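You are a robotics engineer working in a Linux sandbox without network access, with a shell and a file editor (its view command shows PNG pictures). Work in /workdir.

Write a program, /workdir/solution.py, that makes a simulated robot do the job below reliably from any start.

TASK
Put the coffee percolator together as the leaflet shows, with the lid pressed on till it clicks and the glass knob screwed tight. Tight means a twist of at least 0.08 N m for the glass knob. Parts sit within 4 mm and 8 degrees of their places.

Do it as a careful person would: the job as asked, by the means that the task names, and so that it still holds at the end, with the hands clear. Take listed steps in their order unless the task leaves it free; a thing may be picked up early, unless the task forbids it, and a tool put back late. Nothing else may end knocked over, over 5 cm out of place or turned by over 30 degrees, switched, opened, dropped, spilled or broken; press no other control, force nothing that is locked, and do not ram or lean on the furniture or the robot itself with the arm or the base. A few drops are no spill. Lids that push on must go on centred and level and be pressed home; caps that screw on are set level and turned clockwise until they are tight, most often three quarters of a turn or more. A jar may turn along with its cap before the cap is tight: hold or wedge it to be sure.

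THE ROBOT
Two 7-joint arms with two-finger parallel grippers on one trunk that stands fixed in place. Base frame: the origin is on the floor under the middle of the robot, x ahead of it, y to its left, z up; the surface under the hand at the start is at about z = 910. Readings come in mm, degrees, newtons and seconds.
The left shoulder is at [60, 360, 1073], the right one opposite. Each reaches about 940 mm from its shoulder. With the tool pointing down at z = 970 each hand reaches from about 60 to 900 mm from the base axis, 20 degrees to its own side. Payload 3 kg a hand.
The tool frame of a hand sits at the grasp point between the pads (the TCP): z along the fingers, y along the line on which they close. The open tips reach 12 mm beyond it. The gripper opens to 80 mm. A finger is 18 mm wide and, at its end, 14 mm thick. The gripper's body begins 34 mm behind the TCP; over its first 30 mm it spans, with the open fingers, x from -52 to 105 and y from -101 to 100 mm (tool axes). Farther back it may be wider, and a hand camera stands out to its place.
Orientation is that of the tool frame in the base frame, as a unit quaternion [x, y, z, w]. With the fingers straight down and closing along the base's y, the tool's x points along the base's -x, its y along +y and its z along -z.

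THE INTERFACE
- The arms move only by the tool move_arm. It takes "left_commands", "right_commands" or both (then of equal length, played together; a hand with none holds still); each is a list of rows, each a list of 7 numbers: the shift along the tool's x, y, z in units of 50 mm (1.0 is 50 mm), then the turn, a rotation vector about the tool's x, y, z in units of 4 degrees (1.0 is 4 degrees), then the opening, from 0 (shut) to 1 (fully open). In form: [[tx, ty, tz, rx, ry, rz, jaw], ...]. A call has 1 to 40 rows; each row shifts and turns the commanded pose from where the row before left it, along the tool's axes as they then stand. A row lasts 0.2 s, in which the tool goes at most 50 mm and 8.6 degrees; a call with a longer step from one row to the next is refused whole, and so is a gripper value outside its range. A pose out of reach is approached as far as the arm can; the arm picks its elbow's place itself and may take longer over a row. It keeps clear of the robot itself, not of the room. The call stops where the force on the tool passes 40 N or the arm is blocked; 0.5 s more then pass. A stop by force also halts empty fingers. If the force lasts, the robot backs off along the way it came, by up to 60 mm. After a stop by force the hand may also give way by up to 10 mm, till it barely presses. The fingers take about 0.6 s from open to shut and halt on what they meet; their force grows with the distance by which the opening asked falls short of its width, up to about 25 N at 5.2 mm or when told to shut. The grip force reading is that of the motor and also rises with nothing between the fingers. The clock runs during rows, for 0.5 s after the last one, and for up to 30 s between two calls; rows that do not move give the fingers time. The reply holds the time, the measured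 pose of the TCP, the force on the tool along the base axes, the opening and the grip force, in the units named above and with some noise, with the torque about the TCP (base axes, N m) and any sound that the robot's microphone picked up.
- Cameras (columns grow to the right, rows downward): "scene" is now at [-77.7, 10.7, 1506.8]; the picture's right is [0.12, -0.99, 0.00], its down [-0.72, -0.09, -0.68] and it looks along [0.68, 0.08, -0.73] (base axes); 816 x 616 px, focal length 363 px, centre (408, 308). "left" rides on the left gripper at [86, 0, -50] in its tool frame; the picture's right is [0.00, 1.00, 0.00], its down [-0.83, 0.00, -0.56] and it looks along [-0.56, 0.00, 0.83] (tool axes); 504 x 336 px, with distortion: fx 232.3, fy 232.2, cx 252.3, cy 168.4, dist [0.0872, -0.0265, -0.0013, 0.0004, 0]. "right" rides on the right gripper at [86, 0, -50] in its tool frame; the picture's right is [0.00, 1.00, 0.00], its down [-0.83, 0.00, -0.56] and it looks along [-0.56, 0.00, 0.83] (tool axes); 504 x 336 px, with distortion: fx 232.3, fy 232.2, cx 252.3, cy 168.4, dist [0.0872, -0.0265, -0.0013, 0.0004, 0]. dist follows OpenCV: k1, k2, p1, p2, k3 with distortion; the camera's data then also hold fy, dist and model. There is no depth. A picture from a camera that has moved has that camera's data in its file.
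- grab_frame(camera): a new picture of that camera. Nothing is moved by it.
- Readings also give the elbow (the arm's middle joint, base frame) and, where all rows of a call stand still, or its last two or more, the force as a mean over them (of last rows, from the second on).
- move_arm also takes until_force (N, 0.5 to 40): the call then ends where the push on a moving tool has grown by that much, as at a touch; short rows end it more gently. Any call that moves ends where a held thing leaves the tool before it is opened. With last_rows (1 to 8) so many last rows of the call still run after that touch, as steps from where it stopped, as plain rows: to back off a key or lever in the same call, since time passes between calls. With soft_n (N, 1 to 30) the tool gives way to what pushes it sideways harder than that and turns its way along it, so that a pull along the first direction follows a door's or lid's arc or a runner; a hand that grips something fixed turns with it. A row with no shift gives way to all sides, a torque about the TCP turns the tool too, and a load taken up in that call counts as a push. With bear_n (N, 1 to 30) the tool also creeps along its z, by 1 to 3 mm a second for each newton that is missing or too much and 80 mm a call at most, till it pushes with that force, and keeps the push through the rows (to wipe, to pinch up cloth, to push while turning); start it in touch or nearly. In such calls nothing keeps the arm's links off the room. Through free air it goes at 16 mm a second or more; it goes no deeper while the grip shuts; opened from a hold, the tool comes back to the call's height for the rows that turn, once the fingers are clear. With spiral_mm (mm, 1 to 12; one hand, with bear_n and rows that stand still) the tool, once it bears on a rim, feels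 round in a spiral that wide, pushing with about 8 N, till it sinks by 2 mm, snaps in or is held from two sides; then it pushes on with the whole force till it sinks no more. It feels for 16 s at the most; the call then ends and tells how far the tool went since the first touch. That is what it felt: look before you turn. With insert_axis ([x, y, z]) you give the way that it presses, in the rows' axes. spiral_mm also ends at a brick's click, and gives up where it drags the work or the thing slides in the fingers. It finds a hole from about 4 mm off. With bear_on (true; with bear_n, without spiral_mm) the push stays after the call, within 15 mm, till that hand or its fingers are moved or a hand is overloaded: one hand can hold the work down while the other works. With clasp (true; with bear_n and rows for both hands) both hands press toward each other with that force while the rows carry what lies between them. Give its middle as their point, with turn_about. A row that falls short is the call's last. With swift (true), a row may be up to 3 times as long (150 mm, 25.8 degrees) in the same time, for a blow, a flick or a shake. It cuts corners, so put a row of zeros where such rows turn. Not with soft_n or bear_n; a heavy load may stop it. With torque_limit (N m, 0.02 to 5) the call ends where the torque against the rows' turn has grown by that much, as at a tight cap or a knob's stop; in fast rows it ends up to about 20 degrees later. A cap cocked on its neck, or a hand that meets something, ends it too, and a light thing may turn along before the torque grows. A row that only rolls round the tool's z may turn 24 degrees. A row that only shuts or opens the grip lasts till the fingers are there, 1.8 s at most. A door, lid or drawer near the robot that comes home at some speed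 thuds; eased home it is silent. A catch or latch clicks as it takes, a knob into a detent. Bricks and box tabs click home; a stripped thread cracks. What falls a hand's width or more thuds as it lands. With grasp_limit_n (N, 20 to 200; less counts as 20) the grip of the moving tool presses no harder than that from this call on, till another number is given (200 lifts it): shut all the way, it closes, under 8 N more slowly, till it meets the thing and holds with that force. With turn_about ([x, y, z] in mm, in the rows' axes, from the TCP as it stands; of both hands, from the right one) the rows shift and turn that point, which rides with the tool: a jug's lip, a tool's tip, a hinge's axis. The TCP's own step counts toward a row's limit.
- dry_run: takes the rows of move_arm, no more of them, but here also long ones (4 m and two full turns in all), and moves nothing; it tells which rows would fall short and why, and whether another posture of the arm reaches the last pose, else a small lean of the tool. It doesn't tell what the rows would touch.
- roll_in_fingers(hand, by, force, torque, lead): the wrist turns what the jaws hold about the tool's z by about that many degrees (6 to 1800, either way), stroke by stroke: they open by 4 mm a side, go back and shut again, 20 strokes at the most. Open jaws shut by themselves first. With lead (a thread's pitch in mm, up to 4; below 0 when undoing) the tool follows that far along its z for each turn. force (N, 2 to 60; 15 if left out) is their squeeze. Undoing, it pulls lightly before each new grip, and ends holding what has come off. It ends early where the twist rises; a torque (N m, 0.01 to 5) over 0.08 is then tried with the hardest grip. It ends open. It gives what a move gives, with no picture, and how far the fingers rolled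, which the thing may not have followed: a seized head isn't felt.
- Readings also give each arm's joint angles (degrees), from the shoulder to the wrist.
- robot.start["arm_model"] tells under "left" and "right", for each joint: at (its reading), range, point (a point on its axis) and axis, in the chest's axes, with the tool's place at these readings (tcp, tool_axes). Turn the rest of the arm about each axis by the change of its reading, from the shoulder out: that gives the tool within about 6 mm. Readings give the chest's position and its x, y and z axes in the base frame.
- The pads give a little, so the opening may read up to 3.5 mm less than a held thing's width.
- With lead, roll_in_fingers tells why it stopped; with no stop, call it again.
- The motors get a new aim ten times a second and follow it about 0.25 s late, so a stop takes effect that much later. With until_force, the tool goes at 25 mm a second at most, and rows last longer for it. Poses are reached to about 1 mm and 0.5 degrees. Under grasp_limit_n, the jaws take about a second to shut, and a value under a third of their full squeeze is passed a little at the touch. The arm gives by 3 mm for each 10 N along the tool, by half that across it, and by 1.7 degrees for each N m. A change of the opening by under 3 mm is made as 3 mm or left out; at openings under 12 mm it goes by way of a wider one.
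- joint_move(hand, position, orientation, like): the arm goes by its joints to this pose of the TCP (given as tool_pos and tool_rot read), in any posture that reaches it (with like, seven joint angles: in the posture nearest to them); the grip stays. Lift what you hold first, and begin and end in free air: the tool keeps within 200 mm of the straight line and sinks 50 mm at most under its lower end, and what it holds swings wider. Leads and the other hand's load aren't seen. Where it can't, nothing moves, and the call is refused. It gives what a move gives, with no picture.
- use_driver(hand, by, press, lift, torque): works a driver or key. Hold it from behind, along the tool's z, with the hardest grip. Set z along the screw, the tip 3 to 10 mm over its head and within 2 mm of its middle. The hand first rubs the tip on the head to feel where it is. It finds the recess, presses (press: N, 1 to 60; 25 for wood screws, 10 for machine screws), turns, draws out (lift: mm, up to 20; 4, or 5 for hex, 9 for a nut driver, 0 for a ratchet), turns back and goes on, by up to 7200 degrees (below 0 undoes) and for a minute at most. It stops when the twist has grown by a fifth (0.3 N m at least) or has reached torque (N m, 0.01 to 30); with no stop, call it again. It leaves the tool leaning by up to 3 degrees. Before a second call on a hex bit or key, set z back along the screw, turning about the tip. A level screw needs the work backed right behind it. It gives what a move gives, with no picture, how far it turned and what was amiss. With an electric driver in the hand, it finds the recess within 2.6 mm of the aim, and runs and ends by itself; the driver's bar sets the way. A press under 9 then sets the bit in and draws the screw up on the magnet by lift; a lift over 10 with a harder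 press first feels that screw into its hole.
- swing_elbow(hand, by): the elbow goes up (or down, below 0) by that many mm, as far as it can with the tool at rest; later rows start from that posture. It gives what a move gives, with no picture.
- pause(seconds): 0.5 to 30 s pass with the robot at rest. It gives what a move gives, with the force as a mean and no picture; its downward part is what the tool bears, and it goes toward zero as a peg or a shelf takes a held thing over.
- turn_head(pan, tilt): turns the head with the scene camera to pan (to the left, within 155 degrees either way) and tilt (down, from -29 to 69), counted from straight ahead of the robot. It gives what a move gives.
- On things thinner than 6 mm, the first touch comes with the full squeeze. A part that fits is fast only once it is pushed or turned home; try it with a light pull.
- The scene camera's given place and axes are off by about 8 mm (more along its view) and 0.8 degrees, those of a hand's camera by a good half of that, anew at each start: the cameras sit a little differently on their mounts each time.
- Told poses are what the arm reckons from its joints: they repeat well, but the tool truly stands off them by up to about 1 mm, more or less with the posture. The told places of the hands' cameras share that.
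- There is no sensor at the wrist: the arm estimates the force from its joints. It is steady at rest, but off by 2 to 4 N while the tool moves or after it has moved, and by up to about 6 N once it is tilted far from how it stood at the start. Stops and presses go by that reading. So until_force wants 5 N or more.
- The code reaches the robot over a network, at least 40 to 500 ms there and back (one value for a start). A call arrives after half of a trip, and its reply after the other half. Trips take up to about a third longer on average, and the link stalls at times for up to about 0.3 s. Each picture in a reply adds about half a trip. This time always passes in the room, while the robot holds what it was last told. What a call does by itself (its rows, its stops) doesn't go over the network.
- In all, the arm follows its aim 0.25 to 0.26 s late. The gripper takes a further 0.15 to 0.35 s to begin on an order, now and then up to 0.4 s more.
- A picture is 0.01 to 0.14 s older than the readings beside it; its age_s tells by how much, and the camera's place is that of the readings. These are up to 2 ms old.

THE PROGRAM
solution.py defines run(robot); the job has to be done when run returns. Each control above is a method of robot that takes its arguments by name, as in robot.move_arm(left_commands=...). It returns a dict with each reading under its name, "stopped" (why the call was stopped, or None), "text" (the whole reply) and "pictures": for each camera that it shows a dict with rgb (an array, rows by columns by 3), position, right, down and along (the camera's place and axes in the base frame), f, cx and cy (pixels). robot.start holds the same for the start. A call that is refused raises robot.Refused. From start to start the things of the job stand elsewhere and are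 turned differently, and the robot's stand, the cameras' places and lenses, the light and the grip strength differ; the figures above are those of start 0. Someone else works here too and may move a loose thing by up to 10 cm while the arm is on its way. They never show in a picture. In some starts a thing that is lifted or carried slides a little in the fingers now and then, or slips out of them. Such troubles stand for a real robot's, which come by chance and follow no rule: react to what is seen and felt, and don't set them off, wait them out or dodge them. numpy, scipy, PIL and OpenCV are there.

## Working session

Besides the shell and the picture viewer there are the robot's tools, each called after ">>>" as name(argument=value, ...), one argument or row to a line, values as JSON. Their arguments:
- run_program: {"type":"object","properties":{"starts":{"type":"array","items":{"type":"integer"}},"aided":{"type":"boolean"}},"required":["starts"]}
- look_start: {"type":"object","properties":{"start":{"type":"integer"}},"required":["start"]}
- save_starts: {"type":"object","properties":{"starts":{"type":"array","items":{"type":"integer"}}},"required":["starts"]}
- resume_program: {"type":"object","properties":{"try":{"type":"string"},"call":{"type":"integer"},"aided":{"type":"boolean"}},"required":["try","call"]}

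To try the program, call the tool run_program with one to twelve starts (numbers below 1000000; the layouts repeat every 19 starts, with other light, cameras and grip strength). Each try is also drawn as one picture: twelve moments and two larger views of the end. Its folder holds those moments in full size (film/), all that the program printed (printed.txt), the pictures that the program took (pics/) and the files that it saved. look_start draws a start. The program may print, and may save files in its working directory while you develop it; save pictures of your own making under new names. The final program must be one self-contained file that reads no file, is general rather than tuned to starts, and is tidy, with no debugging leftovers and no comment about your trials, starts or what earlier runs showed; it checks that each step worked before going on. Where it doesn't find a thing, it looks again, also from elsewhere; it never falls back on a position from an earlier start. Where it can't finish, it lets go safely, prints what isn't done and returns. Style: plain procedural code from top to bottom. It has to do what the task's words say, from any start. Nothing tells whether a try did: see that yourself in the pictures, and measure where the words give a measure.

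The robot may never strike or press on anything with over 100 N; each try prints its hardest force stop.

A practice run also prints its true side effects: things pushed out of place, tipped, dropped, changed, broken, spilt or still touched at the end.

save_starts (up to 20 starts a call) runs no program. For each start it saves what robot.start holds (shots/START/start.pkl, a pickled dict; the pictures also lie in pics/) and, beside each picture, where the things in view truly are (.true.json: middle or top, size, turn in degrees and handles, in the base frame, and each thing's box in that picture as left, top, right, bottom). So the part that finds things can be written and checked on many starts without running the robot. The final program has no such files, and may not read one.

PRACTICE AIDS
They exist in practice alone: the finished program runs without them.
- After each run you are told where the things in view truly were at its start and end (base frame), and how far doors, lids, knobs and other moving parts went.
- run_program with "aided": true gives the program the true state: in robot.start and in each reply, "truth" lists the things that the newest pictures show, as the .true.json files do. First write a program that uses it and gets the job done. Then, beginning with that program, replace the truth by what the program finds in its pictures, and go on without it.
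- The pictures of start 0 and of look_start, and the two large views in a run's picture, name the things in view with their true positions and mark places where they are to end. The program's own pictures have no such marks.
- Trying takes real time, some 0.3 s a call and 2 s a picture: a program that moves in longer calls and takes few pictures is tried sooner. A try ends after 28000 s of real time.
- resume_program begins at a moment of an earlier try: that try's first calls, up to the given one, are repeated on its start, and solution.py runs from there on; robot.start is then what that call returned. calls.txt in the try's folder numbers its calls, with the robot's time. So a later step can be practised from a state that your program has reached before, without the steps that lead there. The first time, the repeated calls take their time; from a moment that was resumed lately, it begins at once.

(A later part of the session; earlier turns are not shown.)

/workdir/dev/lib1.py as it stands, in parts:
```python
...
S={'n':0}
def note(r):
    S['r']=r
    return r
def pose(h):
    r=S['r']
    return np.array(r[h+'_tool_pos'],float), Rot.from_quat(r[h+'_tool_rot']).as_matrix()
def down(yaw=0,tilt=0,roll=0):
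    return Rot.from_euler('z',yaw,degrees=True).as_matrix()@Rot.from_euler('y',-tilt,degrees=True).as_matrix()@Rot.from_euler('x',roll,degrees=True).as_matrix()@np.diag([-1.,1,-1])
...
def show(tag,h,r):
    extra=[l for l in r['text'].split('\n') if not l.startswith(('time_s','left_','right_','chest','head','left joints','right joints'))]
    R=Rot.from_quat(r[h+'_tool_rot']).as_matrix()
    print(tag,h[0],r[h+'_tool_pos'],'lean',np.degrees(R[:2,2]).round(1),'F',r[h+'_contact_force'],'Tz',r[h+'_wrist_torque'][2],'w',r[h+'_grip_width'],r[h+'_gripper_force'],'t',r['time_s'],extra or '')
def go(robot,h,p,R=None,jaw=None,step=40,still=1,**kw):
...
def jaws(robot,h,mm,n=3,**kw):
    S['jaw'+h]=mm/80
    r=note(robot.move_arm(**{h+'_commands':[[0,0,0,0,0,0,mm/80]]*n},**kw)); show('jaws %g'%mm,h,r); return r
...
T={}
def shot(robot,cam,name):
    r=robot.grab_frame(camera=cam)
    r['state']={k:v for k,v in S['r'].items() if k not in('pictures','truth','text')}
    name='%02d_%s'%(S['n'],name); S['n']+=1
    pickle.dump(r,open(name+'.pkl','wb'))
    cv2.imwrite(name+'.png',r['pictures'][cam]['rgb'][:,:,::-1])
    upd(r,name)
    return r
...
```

>>> resume_program(
  try="005_start0",
  call=130,
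  aided=true,
)

```text
start 0: the program ran to its end; ended at 319 s after 42 calls; force stops 0; side effects: none; picture: runs/006_start0/film.png
truly, at the start (base frame, mm): percolator pot middle [608.0, 112.0, 977.0], turned -87.0 degrees; pump stem middle [489.0, 153.0, 976.0], turned -97.0 degrees; basket spring middle [600.0, 417.0, 918.0], turned 87.0 degrees; coffee basket middle [558.0, 308.0, 933.0], turned 37.0 degrees; spreader plate middle [465.0, 24.0, 918.0], turned 37.0 degrees; percolator lid middle [631.0, -68.0, 925.0], turned -105.0 degrees; glass knob middle [526.0, -175.0, 925.0], turned -79.0 degrees; monday lid of the morning pill organizer middle [745.0, 342.0, 936.0], turned to -0.0 degrees (shut 0.0, open 110.0); sunday lid of the morning pill organizer middle [745.0, 378.0, 936.0], turned to -0.0 degrees (shut 0.0, open 110.0); tuesday lid of the morning pill organizer middle [745.0, 306.0, 936.0], turned to -0.0 degrees (shut 0.0, open 110.0); wednesday lid of the morning pill organizer middle [745.0, 270.0, 936.0], turned to -0.0 degrees (shut 0.0, open 110.0); thursday lid of the morning pill organizer middle [745.0, 234.0, 936.0], turned to -0.0 degrees (shut 0.0, open 110.0); morning pill organizer middle [750.0, 270.0, 922.0], turned -90.0 degrees; friday lid of the morning pill organizer middle [745.0, 198.0, 936.0], turned to -0.0 degrees (shut 0.0, open 110.0); saturday lid of the morning pill organizer middle [745.0, 162.0, 936.0], turned to -0.0 degrees (shut 0.0, open 110.0); percolator leaflet middle [580.0, 684.0, 1043.0], turned -87.0 degrees
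truly, at the end (base frame, mm): percolator pot middle [606.0, 110.0, 977.0], turned -93.0 degrees; pump stem middle [607.0, 111.0, 980.0], turned -104.0 degrees; basket spring middle [608.0, 111.0, 972.0], turned 3.0 degrees; coffee basket middle [607.0, 111.0, 1002.0], turned 32.0 degrees; percolator lid middle [606.0, 112.0, 1055.0], turned -108.0 degrees; glass knob middle [606.0, 112.0, 1078.0], turned -78.0 degrees; saturday lid of the morning pill organizer middle [745.0, 162.0, 936.0], turned to -0.0 degrees (shut 0.0, open 110.0); friday lid of the morning pill organizer middle [745.0, 198.0, 936.0], turned to -0.0 degrees (shut 0.0, open 110.0); thermometer button middle [740.0, 14.0, 933.0], slid to -0.0 (shut 0.0, open 4.0); thursday lid of the morning pill organizer middle [745.0, 234.0, 936.0], turned to -0.0 degrees (shut 0.0, open 110.0); probe thermometer middle [740.0, -75.0, 920.0], turned -90.0 degrees; wednesday lid of the morning pill organizer middle [745.0, 270.0, 936.0], turned to -0.0 degrees (shut 0.0, open 110.0); morning pill organizer middle [750.0, 270.0, 922.0], turned -90.0 degrees; tuesday lid of the morning pill organizer middle [745.0, 306.0, 936.0], turned to -0.0 degrees (shut 0.0, open 110.0); pink tablet middle [820.0, 200.0, 913.0], turned -50.0 degrees; monday lid of the morning pill organizer middle [745.0, 342.0, 936.0], turned to -0.0 degrees (shut 0.0, open 110.0)
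truly, parts that move: monday lid of the morning pill organizer turns from 0 (shut) to 110 (open) degrees: -0 at the start, -0 to -0 on the way, -0 at the end; sunday lid of the morning pill organizer turns from 0 (shut) to 110 (open) degrees: -0 at the start, -0 to -0 on the way, -0 at the end; tuesday lid of the morning pill organizer turns from 0 (shut) to 110 (open) degrees: -0 at the start, -0 to -0 on the way, -0 at the end; wednesday lid of the morning pill organizer turns from 0 (shut) to 110 (open) degrees: -0 at the start, -0 to -0 on the way, -0 at the end; thursday lid of the morning pill organizer turns from 0 (shut) to 110 (open) degrees: -0 at the start, -0 to -0 on the way, -0 at the end; friday lid of the morning pill organizer turns from 0 (shut) to 110 (open) degrees: -0 at the start, -0 to -0 on the way, -0 at the end; saturday lid of the morning pill organizer turns from 0 (shut) to 110 (open) degrees: -0 at the start, -0 to -0 on the way, -0 at the end; thermometer button slides from 0 (shut) to 4 (open) mm: -0 at the start, -0 to -0 on the way, -0 at the end
led spring [607.0, 113.0, 972.0, 0, -1.0] [964.0, 980.0]
   truth 14_rolled basket [606.0, 113.0, 1002.0, 0, 27.0] [980.0, 1025.0]
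   truth 14_rolled plate [607.0, 113.0, 1033.0, 0, 12.0] [1025.0, 1041.0]
   truth 14_rolled lid [606.0, 114.0, 1055.0, 0, -112.0] [1039.0, 1070.0]
   truth 14_rolled knob [606.0, 114.0, 1078.0, 0, -78.0] [1063.0, 1094.0]
roll r [607.5, 112.8, 1084.5] lean [-0.2  0.7] F [1.4, 0.7, -0.3] Tz -0.03 w 50.6 0.0 t 288.7 ['fingers rolled: 360.0', 'strokes: 3']
   truth 15_rolled pot [605.0, 110.0, 977.0, 0, -95.0] [910.0, 1045.0]
   truth 15_rolled stem [606.0, 112.0, 980.0, 0, -106.0] [914.0, 1046.0]
   truth 15_rolled spring [607.0, 112.0, 972.0, 0, 1.0] [964.0, 980.0]
   truth 15_rolled basket [607.0, 111.0, 1002.0, 0, 29.0] [980.0, 1025.0]
   truth 15_rolled plate [607.0, 111.0, 1033.0, 0, 14.0] [1025.0, 1041.0]
   truth 15_rolled lid [606.0, 113.0, 1055.0, 0, -110.0] [1039.0, 1070.0]
   truth 15_rolled knob [606.0, 113.0, 1078.0, 0, -78.0] [1063.0, 1094.0]
roll r [608.2, 111.6, 1083.9] lean [-0.1  0.8] F [0.4, 0.9, 0.6] Tz 0.07 w 50.8 0.1 t 318.6 ['fingers rolled: 360.0', 'strokes: 3']
   truth 16_rolled pot [606.0, 110.0, 977.0, 0, -93.0] [910.0, 1045.0]
   truth 16_rolled stem [607.0, 111.0, 980.0, 0, -104.0] [914.0, 1046.0]
   truth 16_rolled spring [608.0, 111.0, 972.0, 0, 3.0] [964.0, 980.0]
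   truth 16_rolled basket [607.0, 111.0, 1002.0, 0, 32.0] [980.0, 1025.0]
   truth 16_rolled plate [607.0, 111.0, 1033.0, 0, 17.0] [1025.0, 1041.0]
   truth 16_rolled lid [606.0, 112.0, 1055.0, 0, -108.0] [1039.0, 1070.0]
   truth 16_rolled knob [606.0, 112.0, 1078.0, 0, -78.0] [1063.0, 1094.0]
time_s: 318.6
left_tool_pos: [499.8, 400.4, 1229.9]
left_tool_rot: [0.493, 0.852, -0.085, 0.152]
left_contact_force: [-2.0, 1.8, 1.0]
left_mean force: [-1.92, 1.85, 1.04]
left_wrist_torque: [-0.06, -0.12, 0.16]
left_grip_width: 26.2
left_gripper_force: 0.1
left_joint angles: [-2.0, -26.2, -8.8, 124.7, 15.4, 74.6, -73.6]
left_elbow: [-7.1, 370.0, 1392.1]
right_tool_pos: [608.2, 111.6, 1083.9]
right_tool_rot: [-0.005, 1.0, 0.007, -0.001]
right_contact_force: [0.4, 0.9, 0.6]
right_mean force: [0.52, 1.0, 0.51]
right_wrist_torque: [0.04, 0.07, 0.07]
right_grip_width: 50.8
right_gripper_force: 0.1
right_joint angles: [35.0, 33.1, 8.0, 69.8, -3.8, 76.9, 42.0]
right_elbow: [250.9, -211.9, 1293.1]
chest position: [0.0, 0.1, 1073.0]
chest axes: [[1.0, 0.0, 0.0], [0.0, 1.0, 0.0], [0.0, 0.0, 1.0]]
head pan, tilt: [7.1, 46.8]
fingers rolled: 360.0
strokes: 3
```

```bash
cd /workdir/runs/006_start0; grep -v '^left_\|^right_\|^chest' printed.txt | cut -c1-420 | sed 's/the commanded pose.*//' | head -32
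```

```text
   truth  pot [607.0, 114.0, 977.0, 0, -90.0] [910.0, 1045.0]
   truth  stem [607.0, 115.0, 980.0, 0, -101.0] [914.0, 1046.0]
   truth  spring [608.0, 115.0, 972.0, 0, 5.0] [964.0, 980.0]
   truth  basket [608.0, 115.0, 1002.0, 0, 34.0] [980.0, 1025.0]
   truth  plate [608.0, 115.0, 1033.0, 0, 18.0] [1025.0, 1041.0]
   truth  lid [607.0, 116.0, 1055.0, 0, -105.0] [1039.0, 1070.0]
   truth  knob [526.0, -175.0, 925.0, 0, -79.0] [910.0, 941.0]
time_s: 156.7
right joints allow a turn about the tool's z of: [80.0, -260.0]
head pan, tilt: [7.1, 46.8]
go [ 500  400 1230] l [499.6, 400.6, 1229.9] lean [ 10.  -16.9] F [-1.2, -1.6, -0.3] Tz 0.18 w 26.2 0.1 t 158.5 
go [ 607.  116. 1100.] r [607.5, 115.8, 1099.6] lean [0.1 0.2] F [1.8, 1.6, 0.3] Tz -0.01 w 16.4 0.0 t 160.2 
go [ 607.  116. 1090.] r [607.4, 115.9, 1090.7] lean [0.2 0.2] F [0.9, 1.2, 0.1] Tz 0.13 w 16.4 0.0 t 161.2 
go [ 607.  116. 1070.] r [607.3, 116.7, 1082.6] lean [0.2 0. ] F [1.3, 1.6, 1.2] Tz 0.12 w 16.4 0.0 t 164.5 ['heard: snap', "stopped in row 13 (right hand): the force on the tool changed by as much as was asked; 
bear 6 r [607.3, 116.7, 1082.6] lean [0.3 0. ] F [0.7, 1.3, 5.4] Tz 0.12 w 16.4 0.1 t 166.3 
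bear 10 r [607.3, 116.8, 1082.6] lean [0.3 0. ] F [0.4, 0.9, 9.8] Tz 0.12 w 16.4 0.1 t 168.3 
bear 14 r [607.3, 116.8, 1082.6] lean [0.2 0. ] F [0.2, 0.9, 14.6] Tz 0.14 w 16.4 0.1 t 170.2 
bear 18 r [607.3, 116.8, 1082.6] lean [0.2 0.1] F [0.1, 0.8, 17.6] Tz 0.16 w 16.4 0.0 t 172.2 
bear 22 r [607.3, 116.9, 1082.6] lean [0.3 0.1] F [-0.3, 0.4, 22.4] Tz 0.14 w 16.4 0.1 t 174.2 
bear 26 r [607.3, 116.8, 1082.6] lean [0.3 0.1] F [-0.1, 2.0, 26.6] Tz 0.15 w 16.4 0.1 t 176.2 
bear 30 r [607.3, 116.9, 1082.6] lean [0.3 0.1] F [-1.0, -0.3, 29.8] Tz 0.16 w 16.4 0.0 t 178.2 
go [ 607.  116. 1130.] r [606.9, 115.4, 1110.6] lean [-0.2 -0.1] F [1.1, 0.9, 0.7] Tz 0.08 w 16.4 0.2 t 179.6 
go [ 526. -175. 1130.] r [525.3, -174.8, 1130.5] lean [-0.2 -0.1] F [0.5, 1.3, 0.5] Tz 0.16 w 56.3 0.1 t 182.3 
go [ 526. -175.  980.] r [525.9, -175.0, 980.9] lean [ 0.1 -0.1] F [0.5, 0.9, 0.7] Tz 0.19 w 56.3 0.1 t 184.1 
go [ 526. -175.  931.] r [526.6, -174.7, 930.4] lean [ 0.1 -0.1] F [0.9, 0.9, 0.3] Tz 0.22 w 56.3 0.1 t 185.9 
go [ 526. -175.  931.] r [525.5, -174.9, 931.5] lean [0.1 0.3] F [0.9, 1.2, 0.3] Tz 0.14 w 56.3 0.1 t 186.9 
jaws 0 r [525.6, -174.9, 931.4] lean [0.1 0.5] F [0.9, 1.3, 0.3] Tz 0.13 w 32.8 24.2 t 188.8 
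   truth 10_knob_held knob [525.0, -175.0, 926.0, 0, -78.0] [910.0, 941.0]
go [ 526. -175. 1110.] r [527.0, -174.4, 1109.6] lean [-0.1  0. ] F [1.1, 1.5, 0.4] Tz 0.09 w 32.8 24.6 t 191.4 
go [ 607.  116. 1110.] r [606.7, 115.8, 1107.6] lean [-0.1 -0.1] F [0.7, 0.9, 0.2] Tz 0.19 w 32.8 24.6 t 194.8 
go [ 607.  116. 1100.] r [606.8, 115.5, 1100.1] lean [0. 0.] F [0.0, 1.1, -0.9] Tz 0.08 w 32.8 26.0 t 195.8 
   truth 11_knob_over knob [606.0, 116.0, 1094.0, 0, -79.0] [1079.0, 1110.0]
```

```bash
cd /workdir/runs/006_start0; grep -v '^left_\|^right_\|^chest' printed.txt | cut -c1-420 | sed 's/the commanded pose.*//' | sed -n '33,50p' | grep -v 'stem\|spring\|basket\|plate'; cd /workdir; cat > dev/e6.py <<'E'
def run(robot):
    note(robot.start)
    D=down(); h='right'
    p0,R0=pose(h)
    def dry(p,R):
        rv=Rot.from_matrix(R0.T@R).as_rotvec()
        r=robot.dry_run(**{h+'_commands':[[float(v) for v in list(R0.T@(np.array(p)-p0)/50)+list(np.degrees(rv)/4)+[1]]]})
        print(p,{k:v for k,v in r.items() if k not in('pictures','truth')})
    dry([607,116,1100],D); dry([607,116,1130],D); dry([607,116,1200],D); dry([850,-360,930],D); dry([900,-360,930],D)
    go(robot,'left',[500,400,1230])
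    for p in ([700,-360,1200],[760,-360,1200],[800,-360,1200],[800,-360,1150],[850,-360,1150],[850,-360,1050],[900,-360,1050],[900,-360,1150],[600,-200,1200],[607,116,1150],[607,116,1200]):
        r=go(robot,h,p,D); print(r['right_joint angles'])
    print(r['text'])
    go(robot,h,[550,-100,1150],D)
    for i in range(5):
        r=note(robot.move_arm(right_commands=[[0,0,0,0,0,0,1]])); show('still',h,r)
    for d in (0.2,0.2,0.2,0.2,0.2,-0.2,-0.2,-0.2,-0.2,-0.2,0.5,0.5,0.5,-0.5,-0.5,-0.5,1,1,-1,-1,2,-2,2,-2):
        r=note(robot.move_arm(right_commands=[[0,d/50,0,0,0,0,1]])); show('dy %g'%d,h,r)
    for i in range(3):
        r=note(robot.move_arm(right_commands=[[0,0,0.02,0,0,0,1]]*5)); show('dz',h,r)
    r=note(robot.pause(seconds=1)); show('pause',h,r)
E
cat dev/lib1.py dev/e6.py > solution.py
```

```text
go [ 607.  116. 1075.] r [606.7, 115.3, 1088.1] lean [0. 0.] F [-0.3, 0.8, 0.7] Tz 0.12 w 32.8 24.9 t 199.9 ["stopped in row 17 (right hand): the force on the tool changed by as much as was asked; 
   truth 12_knob_on pot [606.0, 113.0, 978.0, 0, -90.0] [910.0, 1045.0]
   truth 12_knob_on lid [606.0, 115.0, 1055.0, 0, -105.0] [1039.0, 1071.0]
   truth 12_knob_on knob [606.0, 115.0, 1082.0, 0, -78.0] [1067.0, 1098.0]
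roll r [607.0, 114.7, 1084.6] lean [-0.3 -0. ] F [0.9, 1.6, 0.3] Tz 0.17 w 50.6 0.2 t 228.3 ['fingers rolled: 360.0', 'strokes: 3']
   truth 13_rolled pot [606.0, 113.0, 977.0, 0, -110.0] [910.0, 1045.0]
   truth 13_rolled lid [607.0, 115.0, 1055.0, 0, -125.0] [1039.0, 1070.0]
   truth 13_rolled knob [607.0, 115.0, 1078.0, 0, -79.0] [1063.0, 1094.0]
roll r [606.6, 114.1, 1084.2] lean [-0.3  0.3] F [0.8, 1.2, 0.2] Tz 0.06 w 50.6 0.0 t 258.5 ['fingers rolled: 360.0', 'strokes: 3']
   truth 14_rolled pot [605.0, 112.0, 977.0, 0, -97.0] [910.0, 1045.0]
```

>>> run_program(
  starts=[0],
)

```text
start 0: the program ran to its end; ended at 51 s after 51 calls; force stops 0; side effects: none; picture: runs/007_start0/film.png
truly, at the start (base frame, mm): percolator pot middle [608.0, 112.0, 977.0], turned -87.0 degrees; pump stem middle [489.0, 153.0, 976.0], turned -97.0 degrees; basket spring middle [600.0, 417.0, 918.0], turned 87.0 degrees; coffee basket middle [558.0, 308.0, 933.0], turned 37.0 degrees; spreader plate middle [465.0, 24.0, 918.0], turned 37.0 degrees; percolator lid middle [631.0, -68.0, 925.0], turned -105.0 degrees; glass knob middle [526.0, -175.0, 925.0], turned -79.0 degrees; monday lid of the morning pill organizer middle [745.0, 342.0, 936.0], turned to -0.0 degrees (shut 0.0, open 110.0); sunday lid of the morning pill organizer middle [745.0, 378.0, 936.0], turned to -0.0 degrees (shut 0.0, open 110.0); tuesday lid of the morning pill organizer middle [745.0, 306.0, 936.0], turned to -0.0 degrees (shut 0.0, open 110.0); wednesday lid of the morning pill organizer middle [745.0, 270.0, 936.0], turned to -0.0 degrees (shut 0.0, open 110.0); thursday lid of the morning pill organizer middle [745.0, 234.0, 936.0], turned to -0.0 degrees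 (shut 0.0, open 110.0); morning pill organizer middle [750.0, 270.0, 922.0], turned -90.0 degrees; friday lid of the morning pill organizer middle [745.0, 198.0, 936.0], turned to -0.0 degrees (shut 0.0, open 110.0); saturday lid of the morning pill organizer middle [745.0, 162.0, 936.0], turned to -0.0 degrees (shut 0.0, open 110.0); percolator leaflet middle [580.0, 684.0, 1043.0], turned -87.0 degrees
truly, at the end (base frame, mm): percolator pot middle [608.0, 112.0, 977.0], turned -87.0 degrees; pump stem middle [489.0, 153.0, 976.0], turned -97.0 degrees; basket spring middle [600.0, 417.0, 918.0], turned 87.0 degrees; coffee basket middle [558.0, 308.0, 933.0], turned 37.0 degrees; spreader plate middle [465.0, 24.0, 918.0], turned 37.0 degrees; percolator lid middle [631.0, -68.0, 925.0], turned -105.0 degrees; glass knob middle [526.0, -175.0, 925.0], turned -79.0 degrees; probe thermometer middle [740.0, -75.0, 920.0], turned -90.0 degrees; thermometer button middle [740.0, 14.0, 933.0], slid to -0.0 (shut 0.0, open 4.0); orange half middle [765.0, -250.0, 928.0], turned -90.0 degrees; percolator leaflet middle [580.0, 684.0, 1043.0], turned -87.0 degrees; saturday lid of the morning pill organizer middle [745.0, 162.0, 936.0], turned to -0.0 degrees (shut 0.0, open 110.0); sunday lid of the morning pill organizer middle [745.0, 378.0, 936.0], turned to -0.0 degrees (shut 0.0, open 110.0); monday lid of the morning pill organizer middle [745.0, 342.0, 936.0], turned to -0.0 degrees (shut 0.0, open 110.0); tuesday lid of the morning pill organizer middle [745.0, 306.0, 936.0], turned to -0.0 degrees (shut 0.0, open 110.0); orange half middle [780.0, -350.0, 928.0], turned -90.0 degrees
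truly, parts that move: monday lid of the morning pill organizer turns from 0 (shut) to 110 (open) degrees: -0 at the start, -0 to -0 on the way, -0 at the end; sunday lid of the morning pill organizer turns from 0 (shut) to 110 (open) degrees: -0 at the start, -0 to -0 on the way, -0 at the end; tuesday lid of the morning pill organizer turns from 0 (shut) to 110 (open) degrees: -0 at the start, -0 to -0 on the way, -0 at the end; wednesday lid of the morning pill organizer turns from 0 (shut) to 110 (open) degrees: -0 at the start, -0 to -0 on the way, -0 at the end; thursday lid of the morning pill organizer turns from 0 (shut) to 110 (open) degrees: -0 at the start, -0 to -0 on the way, -0 at the end; friday lid of the morning pill organizer turns from 0 (shut) to 110 (open) degrees: -0 at the start, -0 to -0 on the way, -0 at the end; saturday lid of the morning pill organizer turns from 0 (shut) to 110 (open) degrees: -0 at the start, -0 to -0 on the way, -0 at the end; thermometer button slides from 0 (shut) to 4 (open) mm: -0 at the start, -0 to -0 on the way, -0 at the end
] lean [-0.1 -0. ] F [-0.1, 0.3, 0.1] Tz 0.08 w 80.0 0.0 t 26.9 
dy 0.2 r [550.2, -98.6, 1150.9] lean [-0.1 -0. ] F [-0.2, 0.5, 0.1] Tz 0.1 w 80.0 0.0 t 27.7 
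dy 0.2 r [550.2, -98.6, 1150.9] lean [-0.1 -0. ] F [0.0, 0.3, 0.0] Tz 0.09 w 80.0 0.1 t 28.5 
dy 0.2 r [550.2, -98.6, 1150.9] lean [-0.1 -0. ] F [-0.1, 0.4, 0.1] Tz 0.09 w 80.0 0.2 t 29.3 
dy -0.2 r [550.3, -98.6, 1150.9] lean [-0.1 -0. ] F [-0.2, 0.4, 0.1] Tz 0.07 w 80.0 0.0 t 30.1 
dy -0.2 r [550.2, -98.6, 1150.9] lean [-0.1 -0. ] F [-0.2, 0.5, 0.1] Tz 0.08 w 80.0 0.0 t 31.0 
dy -0.2 r [550.2, -98.6, 1150.9] lean [-0.1 -0. ] F [-0.1, 0.4, 0.1] Tz 0.08 w 80.0 0.0 t 31.8 
dy -0.2 r [550.2, -98.6, 1150.9] lean [-0.1 -0. ] F [0.1, 0.4, 0.0] Tz 0.09 w 80.0 0.0 t 32.6 
dy -0.2 r [550.4, -99.6, 1151.2] lean [-0.1 -0. ] F [0.4, 1.0, 0.4] Tz 0.14 w 80.0 0.0 t 33.4 
dy 0.5 r [550.3, -98.7, 1151.2] lean [-0.1 -0. ] F [0.5, 1.0, 0.5] Tz 0.08 w 80.0 0.1 t 34.2 
dy 0.5 r [550.4, -98.8, 1151.2] lean [-0.1 -0. ] F [0.8, 1.0, 0.3] Tz 0.08 w 80.0 0.1 t 35.0 
dy 0.5 r [550.2, -97.8, 1151.1] lean [-0.1 -0. ] F [0.9, 0.8, -0.1] Tz 0.06 w 80.0 0.1 t 35.9 
dy -0.5 r [550.4, -98.9, 1151.2] lean [-0.1 -0. ] F [0.2, 1.1, 0.2] Tz 0.11 w 80.0 0.1 t 36.7 
dy -0.5 r [550.4, -98.9, 1151.2] lean [-0.1 -0. ] F [0.4, 1.0, 0.3] Tz 0.1 w 80.0 0.1 t 37.5 
dy -0.5 r [550.5, -99.8, 1151.2] lean [-0.1 -0. ] F [0.7, 1.7, 0.1] Tz 0.1 w 80.0 0.1 t 38.3 
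dy 1 r [550.4, -98.9, 1151.3] lean [-0.1 -0. ] F [0.7, 1.6, 0.0] Tz 0.02 w 80.0 0.0 t 39.1 
dy 1 r [550.3, -97.7, 1151.3] lean [-0.1 -0. ] F [1.1, 0.8, 0.0] Tz 0.1 w 80.0 0.0 t 39.9 
dy -1 r [550.5, -98.9, 1151.3] lean [-0.1 -0. ] F [1.1, 0.9, -0.2] Tz 0.09 w 80.0 0.0 t 40.7 
dy -1 r [550.8, -99.8, 1151.3] lean [-0.1 -0. ] F [1.1, 0.7, -0.4] Tz 0.12 w 80.0 0.1 t 41.7 
dy 2 r [550.3, -97.4, 1151.5] lean [-0.1 -0. ] F [-0.1, -0.3, -0.4] Tz 0.16 w 80.0 0.0 t 42.5 
dy -2 r [550.6, -99.4, 1151.1] lean [-0.1 -0. ] F [1.0, 0.8, 0.0] Tz 0.03 w 80.0 0.0 t 43.3 
dy 2 r [550.5, -97.4, 1151.4] lean [-0.1 -0. ] F [0.9, 0.5, 0.0] Tz 0.04 w 80.0 0.1 t 44.1 
dy -2 r [550.6, -99.3, 1151.4] lean [-0.1 -0. ] F [1.0, 1.1, 0.3] Tz 0.08 w 80.0 0.0 t 45.0 
dz r [550.4, -99.5, 1146.4] lean [-0.1 -0. ] F [0.8, 1.1, 0.7] Tz 0.04 w 80.0 0.0 t 46.6 
dz r [550.6, -99.3, 1141.0] lean [-0.1 -0. ] F [0.6, 0.6, 0.3] Tz 0.14 w 80.0 0.1 t 48.2 
dz r [550.6, -99.4, 1136.1] lean [-0.1 -0. ] F [0.2, 0.7, -0.1] Tz 0.09 w 80.0 0.0 t 49.8 
pause r [550.6, -99.4, 1136.2] lean [-0.1 -0. ] F [0.1, 0.8, -0.2] Tz 0.1 w 80.0 0.0 t 51.4
```

```bash
cd /workdir/runs/007_start0; head -30 printed.txt | cut -c1-700
```

```text
[607, 116, 1100] {'stopped': None, 'text': 'every row is in reach', 'every row is in reach': ''}
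[607, 116, 1130] {'stopped': None, 'text': 'every row is in reach', 'every row is in reach': ''}
[607, 116, 1200] {'stopped': None, 'text': 'every row is in reach', 'every row is in reach': ''}
[850, -360, 930] {'stopped': None, 'text': 'every row is in reach', 'every row is in reach': ''}
[900, -360, 930] {'stopped': None, 'text': 'right hand would fall short: row 1 (row 1: the arm is stretched; short by 58.0 mm and 0.0 degrees; no clear posture reaches the last pose from here; it does with the tool turned by [0.0, -30.0, 0.0] degrees about the base axes)', 'right hand would fall short': 'row 1 (row 1: the arm is stretched; short by 58.0 mm and 0.0 degrees; no clear posture reaches the last pose from here; it does with the tool turned by [0.0, -30.0, 0.0] degrees about the base axes)'}
go [ 500  400 1230] l [500.1, 400.1, 1230.3] lean [ 0.  -0.1] F [-0.2, -0.3, -3.6] Tz 0.02 w 80.0 0.0 t 1.7 
go [ 700 -360 1200] r [700.5, -361.0, 1199.0] lean [-0.1  0. ] F [0.8, -0.1, -0.5] Tz 0.07 w 80.0 0.0 t 4.1 
[6.5, 15.4, -7.9, 79.5, 2.1, 85.3, -1.3]
go [ 760 -360 1200] r [760.0, -359.5, 1201.1] lean [0. 0.] F [0.7, 0.7, 0.3] Tz -0.02 w 80.0 0.1 t 5.5 
[4.6, 31.3, -7.5, 55.1, 3.9, 93.8, -1.6]
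go [ 800 -360 1200] r [785.1, -359.4, 1199.8] lean [0. 0.] F [0.6, -0.3, 0.2] Tz 0.1 w 80.0 0.0 t 6.7 ['right hand out of reach, approached as far as the arm can: row 2 (row 2: the arm is stretched; short by 14.0 mm and 0.0 degrees)']
[2.2, 47.0, -6.7, 28.3, 5.1, 104.8, -1.1]
go [ 800 -360 1150] r [800.1, -360.2, 1150.2] lean [0. 0.] F [2.0, 1.3, 1.2] Tz 0.06 w 80.0 0.1 t 7.9 
[3.0, 42.6, -6.3, 43.8, 4.3, 93.8, -1.4]
go [ 850 -360 1150] r [808.1, -360.2, 1150.0] lean [-0.1  0. ] F [0.8, 0.5, 0.7] Tz 0.03 w 80.0 0.0 t 8.8 ['right hand out of reach, approached as far as the arm can: row 1 (row 1: the arm is stretched; short by 17.0 mm and 0.0 degrees)']
[2.1, 49.4, -6.0, 31.8, 4.6, 98.9, -1.1]
go [ 850 -360 1050] r [839.0, -360.5, 1072.2] lean [0.5 0. ] F [1.0, -0.1, 0.3] Tz 0.05 w 80.0 0.1 t 10.1 ['right hand out of reach, approached as far as the arm can: row 3 (row 3: the arm is stretched; short by 24.0 mm and 0.0 degrees)']
[1.6, 59.7, -6.0, 25.1, 5.2, 94.8, -1.0]
go [ 900 -360 1050] r [839.2, -360.5, 1071.3] lean [0.5 0. ] F [0.7, 0.6, 0.3] Tz 0.12 w 80.0 0.1 t 10.9 ['right hand out of reach, approached as far as the arm can: row 1 (row 1: the arm is stretched; short by 32.0 mm and 0.0 degrees)']
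[1.6, 59.8, -6.0, 25.2, 5.2, 94.7, -1.0]
go [ 900 -360 1150] r [839.1, -360.4, 1072.4] lean [0.5 0. ] F [0.9, 0.7, 0.6] Tz -0.03 w 80.0 0.0 t 11.7 ['right hand out of reach, approached as far as the arm can: row 1 (row 1: the arm is stretched; short by 33.0 mm and 0.0 degrees)']
[1.6, 59.6, -6.0, 25.4, 5.2, 94.7, -1.0]
go [ 600 -200 1200] r [599.9, -200.2, 1200.1] lean [ 0.3 -0.1] F [-0.3, 0.2, -0.3] Tz 0.08 w 80.0 0.0 t 14.6 
[10.6, -0.1, 5.9, 99.7, -0.2, 80.2, 16.7]
go [ 607  116 1150] r [606.4, 115.9, 1149.8] lean [-0.3  0.2] F [1.3, -0.5, 1.1] Tz 0.11 w 80.0 0.2 t 17.3 
[32.3, 36.6, 15.1, 54.8, -8.6, 89.6, 44.7]
go [ 607  116 1200] r [606.9, 115.5, 1199.3] lean [ 0.  -0.1] F [0.7, 0.1, 0.0] Tz -0.07 w 80.0 0.1 t 18.8 
[37.1, 46.9, 12.0, 28.8, -9.1, 104.8, 42.9]
time_s: 18.8
left_tool_pos: [500.0, 399.6, 1230.1]
```

```bash
cd /workdir; tail -14 runs/006_start0/calls.txt | tr '\n' ';'; cat > dev/e7.py <<'E'
def tr(robot,h,tag):
    r=robot.grab_frame(camera=h); d={x['name'].split()[-1]:x for x in r['truth']}
    print('      ',[(k,d[k]['centre'],d[k]['yaw']) for k in ('pot','lid','knob') if k in d])
def run(robot):
    note(robot.start); h='right'
    print([l for l in robot.start['text'].split('\n') if 'allow' in l])
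    def turn(deg,n,f,**kw):
        r=note(robot.move_arm(right_commands=[[0,0,0,0,0,deg/n/4,0]]*n+[[0]*7]*2,bear_n=f,**kw)); show('turn %g'%deg,h,r); tr(robot,h,'')
        return r
    def back(deg):
        jaws(robot,h,46)
        r=note(robot.move_arm(right_commands=[[0,0,0,0,0,-deg/8/4,46/80]]*8)); show('back',h,r)
        jaws(robot,h,0)
    back(100)
    for k in range(2):
        for i in range(3): turn(40,6,8)
        back(120)
    for i in range(5): turn(15,5,15)
    for i in range(12): turn(4,4,15)
E
cat dev/lib1.py dev/e7.py > solution.py
```

```text
159 191.4 s move_arm;160 194.8 s move_arm;161 195.8 s move_arm;162 195.9 s grab_frame;163 199.9 s move_arm;164 200.1 s grab_frame;165 228.3 s roll_in_fingers;166 228.4 s grab_frame;167 258.5 s roll_in_fingers;168 258.6 s grab_frame;169 288.7 s roll_in_fingers;170 288.8 s grab_frame;171 318.6 s roll_in_fingers;172 318.7 s grab_frame;
```

>>> resume_program(
  try="006_start0",
  call=163,
  aided=true,
)

```text
start 0: the program ran to its end; ended at 266 s after 55 calls; force stops 0; side effects: perc lid is still touched; perc knob is still touched; picture: runs/008_start0/film.png
truly, at the start (base frame, mm): percolator pot middle [608.0, 112.0, 977.0], turned -87.0 degrees; pump stem middle [489.0, 153.0, 976.0], turned -97.0 degrees; basket spring middle [600.0, 417.0, 918.0], turned 87.0 degrees; coffee basket middle [558.0, 308.0, 933.0], turned 37.0 degrees; spreader plate middle [465.0, 24.0, 918.0], turned 37.0 degrees; percolator lid middle [631.0, -68.0, 925.0], turned -105.0 degrees; glass knob middle [526.0, -175.0, 925.0], turned -79.0 degrees; monday lid of the morning pill organizer middle [745.0, 342.0, 936.0], turned to -0.0 degrees (shut 0.0, open 110.0); sunday lid of the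 morning pill organizer middle [745.0, 378.0, 936.0], turned to -0.0 degrees (shut 0.0, open 110.0); tuesday lid of the morning pill organizer middle [745.0, 306.0, 936.0], turned to -0.0 degrees (shut 0.0, open 110.0); wednesday lid of the morning pill organizer middle [745.0, 270.0, 936.0], turned to -0.0 degrees (shut 0.0, open 110.0); thursday lid of the morning pill organizer middle [745.0, 234.0, 936.0], turned to -0.0 degrees (shut 0.0, open 110.0); morning pill organizer middle [750.0, 270.0, 922.0], turned -90.0 degrees; friday lid of the morning pill organizer middle [745.0, 198.0, 936.0], turned to -0.0 degrees (shut 0.0, open 110.0); saturday lid of the morning pill organizer middle [745.0, 162.0, 936.0], turned to -0.0 degrees (shut 0.0, open 110.0); percolator leaflet middle [580.0, 684.0, 1043.0], turned -87.0 degrees
truly, at the end (base frame, mm): percolator pot middle [607.0, 116.0, 977.0], turned 157.0 degrees; percolator lid middle [609.0, 115.0, 1055.0], turned 123.0 degrees; glass knob middle [609.0, 115.0, 1080.0], turned -77.0 degrees; saturday lid of the morning pill organizer middle [745.0, 162.0, 936.0], turned to -0.0 degrees (shut 0.0, open 110.0); friday lid of the morning pill organizer middle [745.0, 198.0, 936.0], turned to -0.0 degrees (shut 0.0, open 110.0); thermometer button middle [740.0, 14.0, 933.0], slid to -0.0 (shut 0.0, open 4.0); thursday lid of the morning pill organizer middle [745.0, 234.0, 936.0], turned to -0.0 degrees (shut 0.0, open 110.0); probe thermometer middle [740.0, -75.0, 920.0], turned -90.0 degrees; wednesday lid of the morning pill organizer middle [745.0, 270.0, 936.0], turned to -0.0 degrees (shut 0.0, open 110.0); morning pill organizer middle [750.0, 270.0, 922.0], turned -90.0 degrees; tuesday lid of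 the morning pill organizer middle [745.0, 306.0, 936.0], turned to -0.0 degrees (shut 0.0, open 110.0); pink tablet middle [820.0, 200.0, 913.0], turned -50.0 degrees; monday lid of the morning pill organizer middle [745.0, 342.0, 936.0], turned to -0.0 degrees (shut 0.0, open 110.0); sunday lid of the morning pill organizer middle [745.0, 378.0, 936.0], turned to -0.0 degrees (shut 0.0, open 110.0); milk pitcher middle [916.0, 98.0, 980.0], turned -140.0 degrees; cream pitcher middle [906.0, -72.0, 960.0], turned -140.0 degrees
truly, parts that move: monday lid of the morning pill organizer turns from 0 (shut) to 110 (open) degrees: -0 at the start, -0 to -0 on the way, -0 at the end; sunday lid of the morning pill organizer turns from 0 (shut) to 110 (open) degrees: -0 at the start, -0 to -0 on the way, -0 at the end; tuesday lid of the morning pill organizer turns from 0 (shut) to 110 (open) degrees: -0 at the start, -0 to -0 on the way, -0 at the end; wednesday lid of the morning pill organizer turns from 0 (shut) to 110 (open) degrees: -0 at the start, -0 to -0 on the way, -0 at the end; thursday lid of the morning pill organizer turns from 0 (shut) to 110 (open) degrees: -0 at the start, -0 to -0 on the way, -0 at the end; friday lid of the morning pill organizer turns from 0 (shut) to 110 (open) degrees: -0 at the start, -0 to -0 on the way, -0 at the end; saturday lid of the morning pill organizer turns from 0 (shut) to 110 (open) degrees: -0 at the start, -0 to -0 on the way, -0 at the end; thermometer button slides from 0 (shut) to 4 (open) mm: -0 at the start, -0 to -0 on the way, -0 at the end
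ob', [608.0, 116.0, 1080.0], -32.0)]
turn 4 r [607.7, 115.9, 1070.4] lean [0.6 0.1] F [0.5, 2.2, 15.4] Tz 0.31 w 33.6 24.8 t 246.0 
       [('pot', [606.0, 116.0, 977.0], -170.0), ('lid', [608.0, 116.0, 1055.0], 162.0), ('knob', [608.0, 116.0, 1080.0], -37.0)]
turn 4 r [607.9, 115.7, 1070.4] lean [0.6 0.2] F [1.3, 1.7, 14.1] Tz 0.26 w 33.6 25.2 t 247.9 
       [('pot', [606.0, 116.0, 977.0], -172.0), ('lid', [608.0, 116.0, 1055.0], 158.0), ('knob', [608.0, 116.0, 1080.0], -41.0)]
turn 4 r [607.9, 115.8, 1070.4] lean [0.7 0.2] F [1.1, 0.5, 14.9] Tz 0.3 w 33.6 25.2 t 249.9 
       [('pot', [606.0, 116.0, 977.0], -174.0), ('lid', [608.0, 116.0, 1055.0], 154.0), ('knob', [608.0, 116.0, 1080.0], -45.0)]
turn 4 r [608.2, 115.6, 1070.4] lean [0.7 0. ] F [1.6, 1.4, 15.3] Tz 0.29 w 33.6 25.2 t 251.9 
       [('pot', [606.0, 116.0, 977.0], -177.0), ('lid', [609.0, 116.0, 1055.0], 150.0), ('knob', [608.0, 116.0, 1080.0], -49.0)]
turn 4 r [608.4, 115.0, 1070.3] lean [0.8 0. ] F [2.5, 0.8, 15.2] Tz 0.3 w 33.6 25.4 t 253.9 
       [('pot', [607.0, 115.0, 977.0], 179.0), ('lid', [609.0, 115.0, 1055.0], 147.0), ('knob', [609.0, 115.0, 1080.0], -52.0)]
turn 4 r [608.6, 115.3, 1070.4] lean [0.8 0.1] F [1.7, 1.1, 16.0] Tz 0.24 w 33.6 25.1 t 255.8 
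       [('pot', [607.0, 116.0, 977.0], 175.0), ('lid', [609.0, 115.0, 1055.0], 142.0), ('knob', [609.0, 115.0, 1080.0], -57.0)]
turn 4 r [608.4, 115.5, 1070.4] lean [0.7 0.1] F [1.2, 0.4, 15.4] Tz 0.32 w 33.6 24.9 t 257.8 
       [('pot', [607.0, 116.0, 977.0], 172.0), ('lid', [609.0, 115.0, 1055.0], 139.0), ('knob', [609.0, 115.0, 1080.0], -61.0)]
turn 4 r [608.4, 115.0, 1070.4] lean [ 0.7 -0.1] F [0.6, -1.5, 15.4] Tz 0.27 w 33.6 25.0 t 259.8 
       [('pot', [607.0, 116.0, 977.0], 168.0), ('lid', [609.0, 115.0, 1055.0], 135.0), ('knob', [609.0, 115.0, 1080.0], -65.0)]
turn 4 r [608.6, 115.5, 1070.4] lean [ 0.8 -0.1] F [0.6, 1.2, 14.6] Tz 0.37 w 33.6 25.5 t 261.7 
       [('pot', [607.0, 116.0, 977.0], 165.0), ('lid', [609.0, 115.0, 1055.0], 131.0), ('knob', [609.0, 115.0, 1080.0], -69.0)]
turn 4 r [608.4, 114.9, 1070.4] lean [ 0.7 -0.1] F [2.3, 1.3, 14.7] Tz 0.22 w 33.6 25.3 t 263.7 
       [('pot', [607.0, 116.0, 977.0], 161.0), ('lid', [609.0, 115.0, 1055.0], 127.0), ('knob', [609.0, 115.0, 1080.0], -73.0)]
turn 4 r [608.5, 115.1, 1070.5] lean [ 0.7 -0.1] F [2.5, 1.1, 14.8] Tz 0.5 w 33.6 25.4 t 265.7 
       [('pot', [607.0, 116.0, 977.0], 157.0), ('lid', [609.0, 115.0, 1055.0], 123.0), ('knob', [609.0, 115.0, 1080.0], -77.0)]
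```

```bash
cd /workdir/runs/008_start0; head -28 printed.txt | cut -c1-300
```

```text
["right joints allow a turn about the tool's z of: [80.0, -270.0]"]
jaws 46 r [606.6, 115.3, 1087.8] lean [0. 0.] F [0.3, 1.3, 0.7] Tz 0.13 w 45.8 0.0 t 201.6 
back r [607.3, 115.7, 1088.1] lean [ 0.2 -0.1] F [1.1, 1.6, -0.8] Tz 0.1 w 45.8 0.1 t 203.8 
jaws 0 r [607.0, 115.7, 1088.2] lean [ 0.1 -0.1] F [0.1, 1.4, -0.5] Tz 0.11 w 33.0 24.7 t 205.4 
turn 40 r [606.6, 115.8, 1087.3] lean [ 0.2 -0.1] F [-0.1, 1.6, 6.0] Tz 0.09 w 33.0 25.1 t 207.6 
       [('pot', [606.0, 113.0, 977.0], -90.0), ('lid', [606.0, 116.0, 1055.0], -106.0), ('knob', [606.0, 116.0, 1082.0], -119.0)]
turn 40 r [606.8, 115.7, 1086.9] lean [ 0.3 -0.2] F [-0.4, 0.4, 8.9] Tz 0.09 w 33.0 24.7 t 210.0 
       [('pot', [606.0, 113.0, 977.0], -90.0), ('lid', [607.0, 116.0, 1055.0], -106.0), ('knob', [607.0, 116.0, 1081.0], -158.0)]
turn 40 r [606.9, 115.1, 1086.5] lean [ 0.2 -0. ] F [0.9, 1.9, 8.1] Tz 0.01 w 33.0 24.4 t 212.5 
       [('pot', [606.0, 113.0, 977.0], -90.0), ('lid', [607.0, 116.0, 1055.0], -106.0), ('knob', [607.0, 115.0, 1081.0], 161.0)]
jaws 46 r [606.8, 115.1, 1086.5] lean [ 0.2 -0. ] F [0.8, 1.5, 0.2] Tz 0.04 w 46.0 0.0 t 214.7 
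back r [607.3, 115.6, 1081.5] lean [ 0.2 -0.1] F [1.4, 1.8, 0.3] Tz 0.11 w 46.0 0.1 t 216.9 
jaws 0 r [607.1, 115.7, 1081.4] lean [ 0.3 -0.1] F [0.2, 0.9, 1.2] Tz 0.07 w 33.2 25.5 t 218.3 
turn 40 r [607.6, 115.8, 1081.0] lean [0.3 0. ] F [1.9, 1.6, 7.1] Tz 0.18 w 33.4 24.6 t 220.5 
       [('pot', [606.0, 114.0, 977.0], -110.0), ('lid', [607.0, 116.0, 1055.0], -126.0), ('knob', [607.0, 116.0, 1081.0], 121.0)]
turn 40 r [607.3, 115.8, 1080.4] lean [ 0.2 -0.1] F [-0.8, 1.1, 7.3] Tz 0.16 w 33.4 25.3 t 222.9 
       [('pot', [605.0, 114.0, 978.0], -126.0), ('lid', [607.0, 116.0, 1055.0], -142.0), ('knob', [607.0, 116.0, 1080.0], 80.0)]
turn 40 r [607.4, 115.6, 1080.3] lean [0.2 0.2] F [0.0, 0.8, 7.5] Tz 0.11 w 33.4 24.6 t 225.3 
       [('pot', [605.0, 115.0, 977.0], -153.0), ('lid', [607.0, 116.0, 1055.0], -169.0), ('knob', [607.0, 116.0, 1080.0], 40.0)]
jaws 46 r [607.4, 115.6, 1080.3] lean [0.2 0.2] F [0.3, 0.9, 0.2] Tz 0.05 w 46.2 0.1 t 227.2 
back r [607.4, 115.9, 1075.1] lean [ 0.  -0.3] F [1.0, 0.7, 0.1] Tz 0.05 w 46.2 0.0 t 229.5 
jaws 0 r [607.3, 115.3, 1075.0] lean [-0.1 -0.3] F [-0.5, 0.5, 0.5] Tz 0.1 w 33.6 25.4 t 231.3 
turn 15 r [607.2, 115.6, 1074.6] lean [0.5 0.1] F [-2.0, 0.1, 15.7] Tz 0.13 w 33.6 25.1 t 233.3 
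       [('pot', [605.0, 116.0, 977.0], -153.0), ('lid', [607.0, 116.0, 1055.0], -169.0), ('knob', [607.0, 116.0, 1080.0], 26.0)]
turn 15 r [607.0, 115.9, 1071.5] lean [0.6 0.3] F [-1.3, 2.9, 13.7] Tz 0.22 w 33.6 24.9 t 235.5 
       [('pot', [605.0, 116.0, 977.0], -153.0), ('lid', [607.0, 117.0, 1055.0], -169.0), ('knob', [607.0, 117.0, 1080.0], 15.0)]
turn 15 r [607.7, 115.6, 1070.5] lean [0.4 0.1] F [0.3, 0.2, 15.1] Tz 0.17 w 33.6 25.1 t 237.6 
       [('pot', [606.0, 115.0, 977.0], -155.0), ('lid', [608.0, 116.0, 1055.0], -173.0), ('knob', [608.0, 116.0, 1080.0], 1.0)]
```

```bash
cd /workdir; cat > dev/e8.py <<'E'
def tr(robot,h,tag=''):
    r=robot.grab_frame(camera=h); d={x['name'].split()[-1]:x for x in r['truth']}
    print('      ',[(k,d[k]['centre'],d[k]['yaw']) for k in ('pot','lid','knob') if k in d],'rel',(d['lid']['yaw']-d['knob']['yaw']+28)%360,'LF',S['r'].get('left_mean force',S['r']['left_contact_force']))
def run(robot):
    note(robot.start); h='right'
    b=np.radians(125); u=np.array([np.cos(b),np.sin(b),0]); c=np.array([607,115,995.])
    R=down(125-180,50)
    go(robot,'left',c+u*200+[0,0,130],R,jaw=0.0)
    go(robot,'left',c+u*140+[0,0,40],R)
    go(robot,'left',c+u*74,R,step=10,until_force=6,still=3); shot(robot,'left','wedge'); shot(robot,'scene','wedge')
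    tr(robot,h)
    for i in range(4):
        r=note(robot.roll_in_fingers(hand=h,by=360 if i<2 else 120,torque=0.15,lead=3)); show('roll',h,r); tr(robot,h); shot(robot,'left','wedge')
    jaws(robot,h,0); tr(robot,h)
    for i in range(14):
        r=note(robot.move_arm(right_commands=[[0,0,0,0,0,0.25,0]]*2+[[0]*7]*3)); show('turn',h,r); tr(robot,h)
E
cat dev/lib1.py dev/e8.py > solution.py
```

```text
(no output)
```

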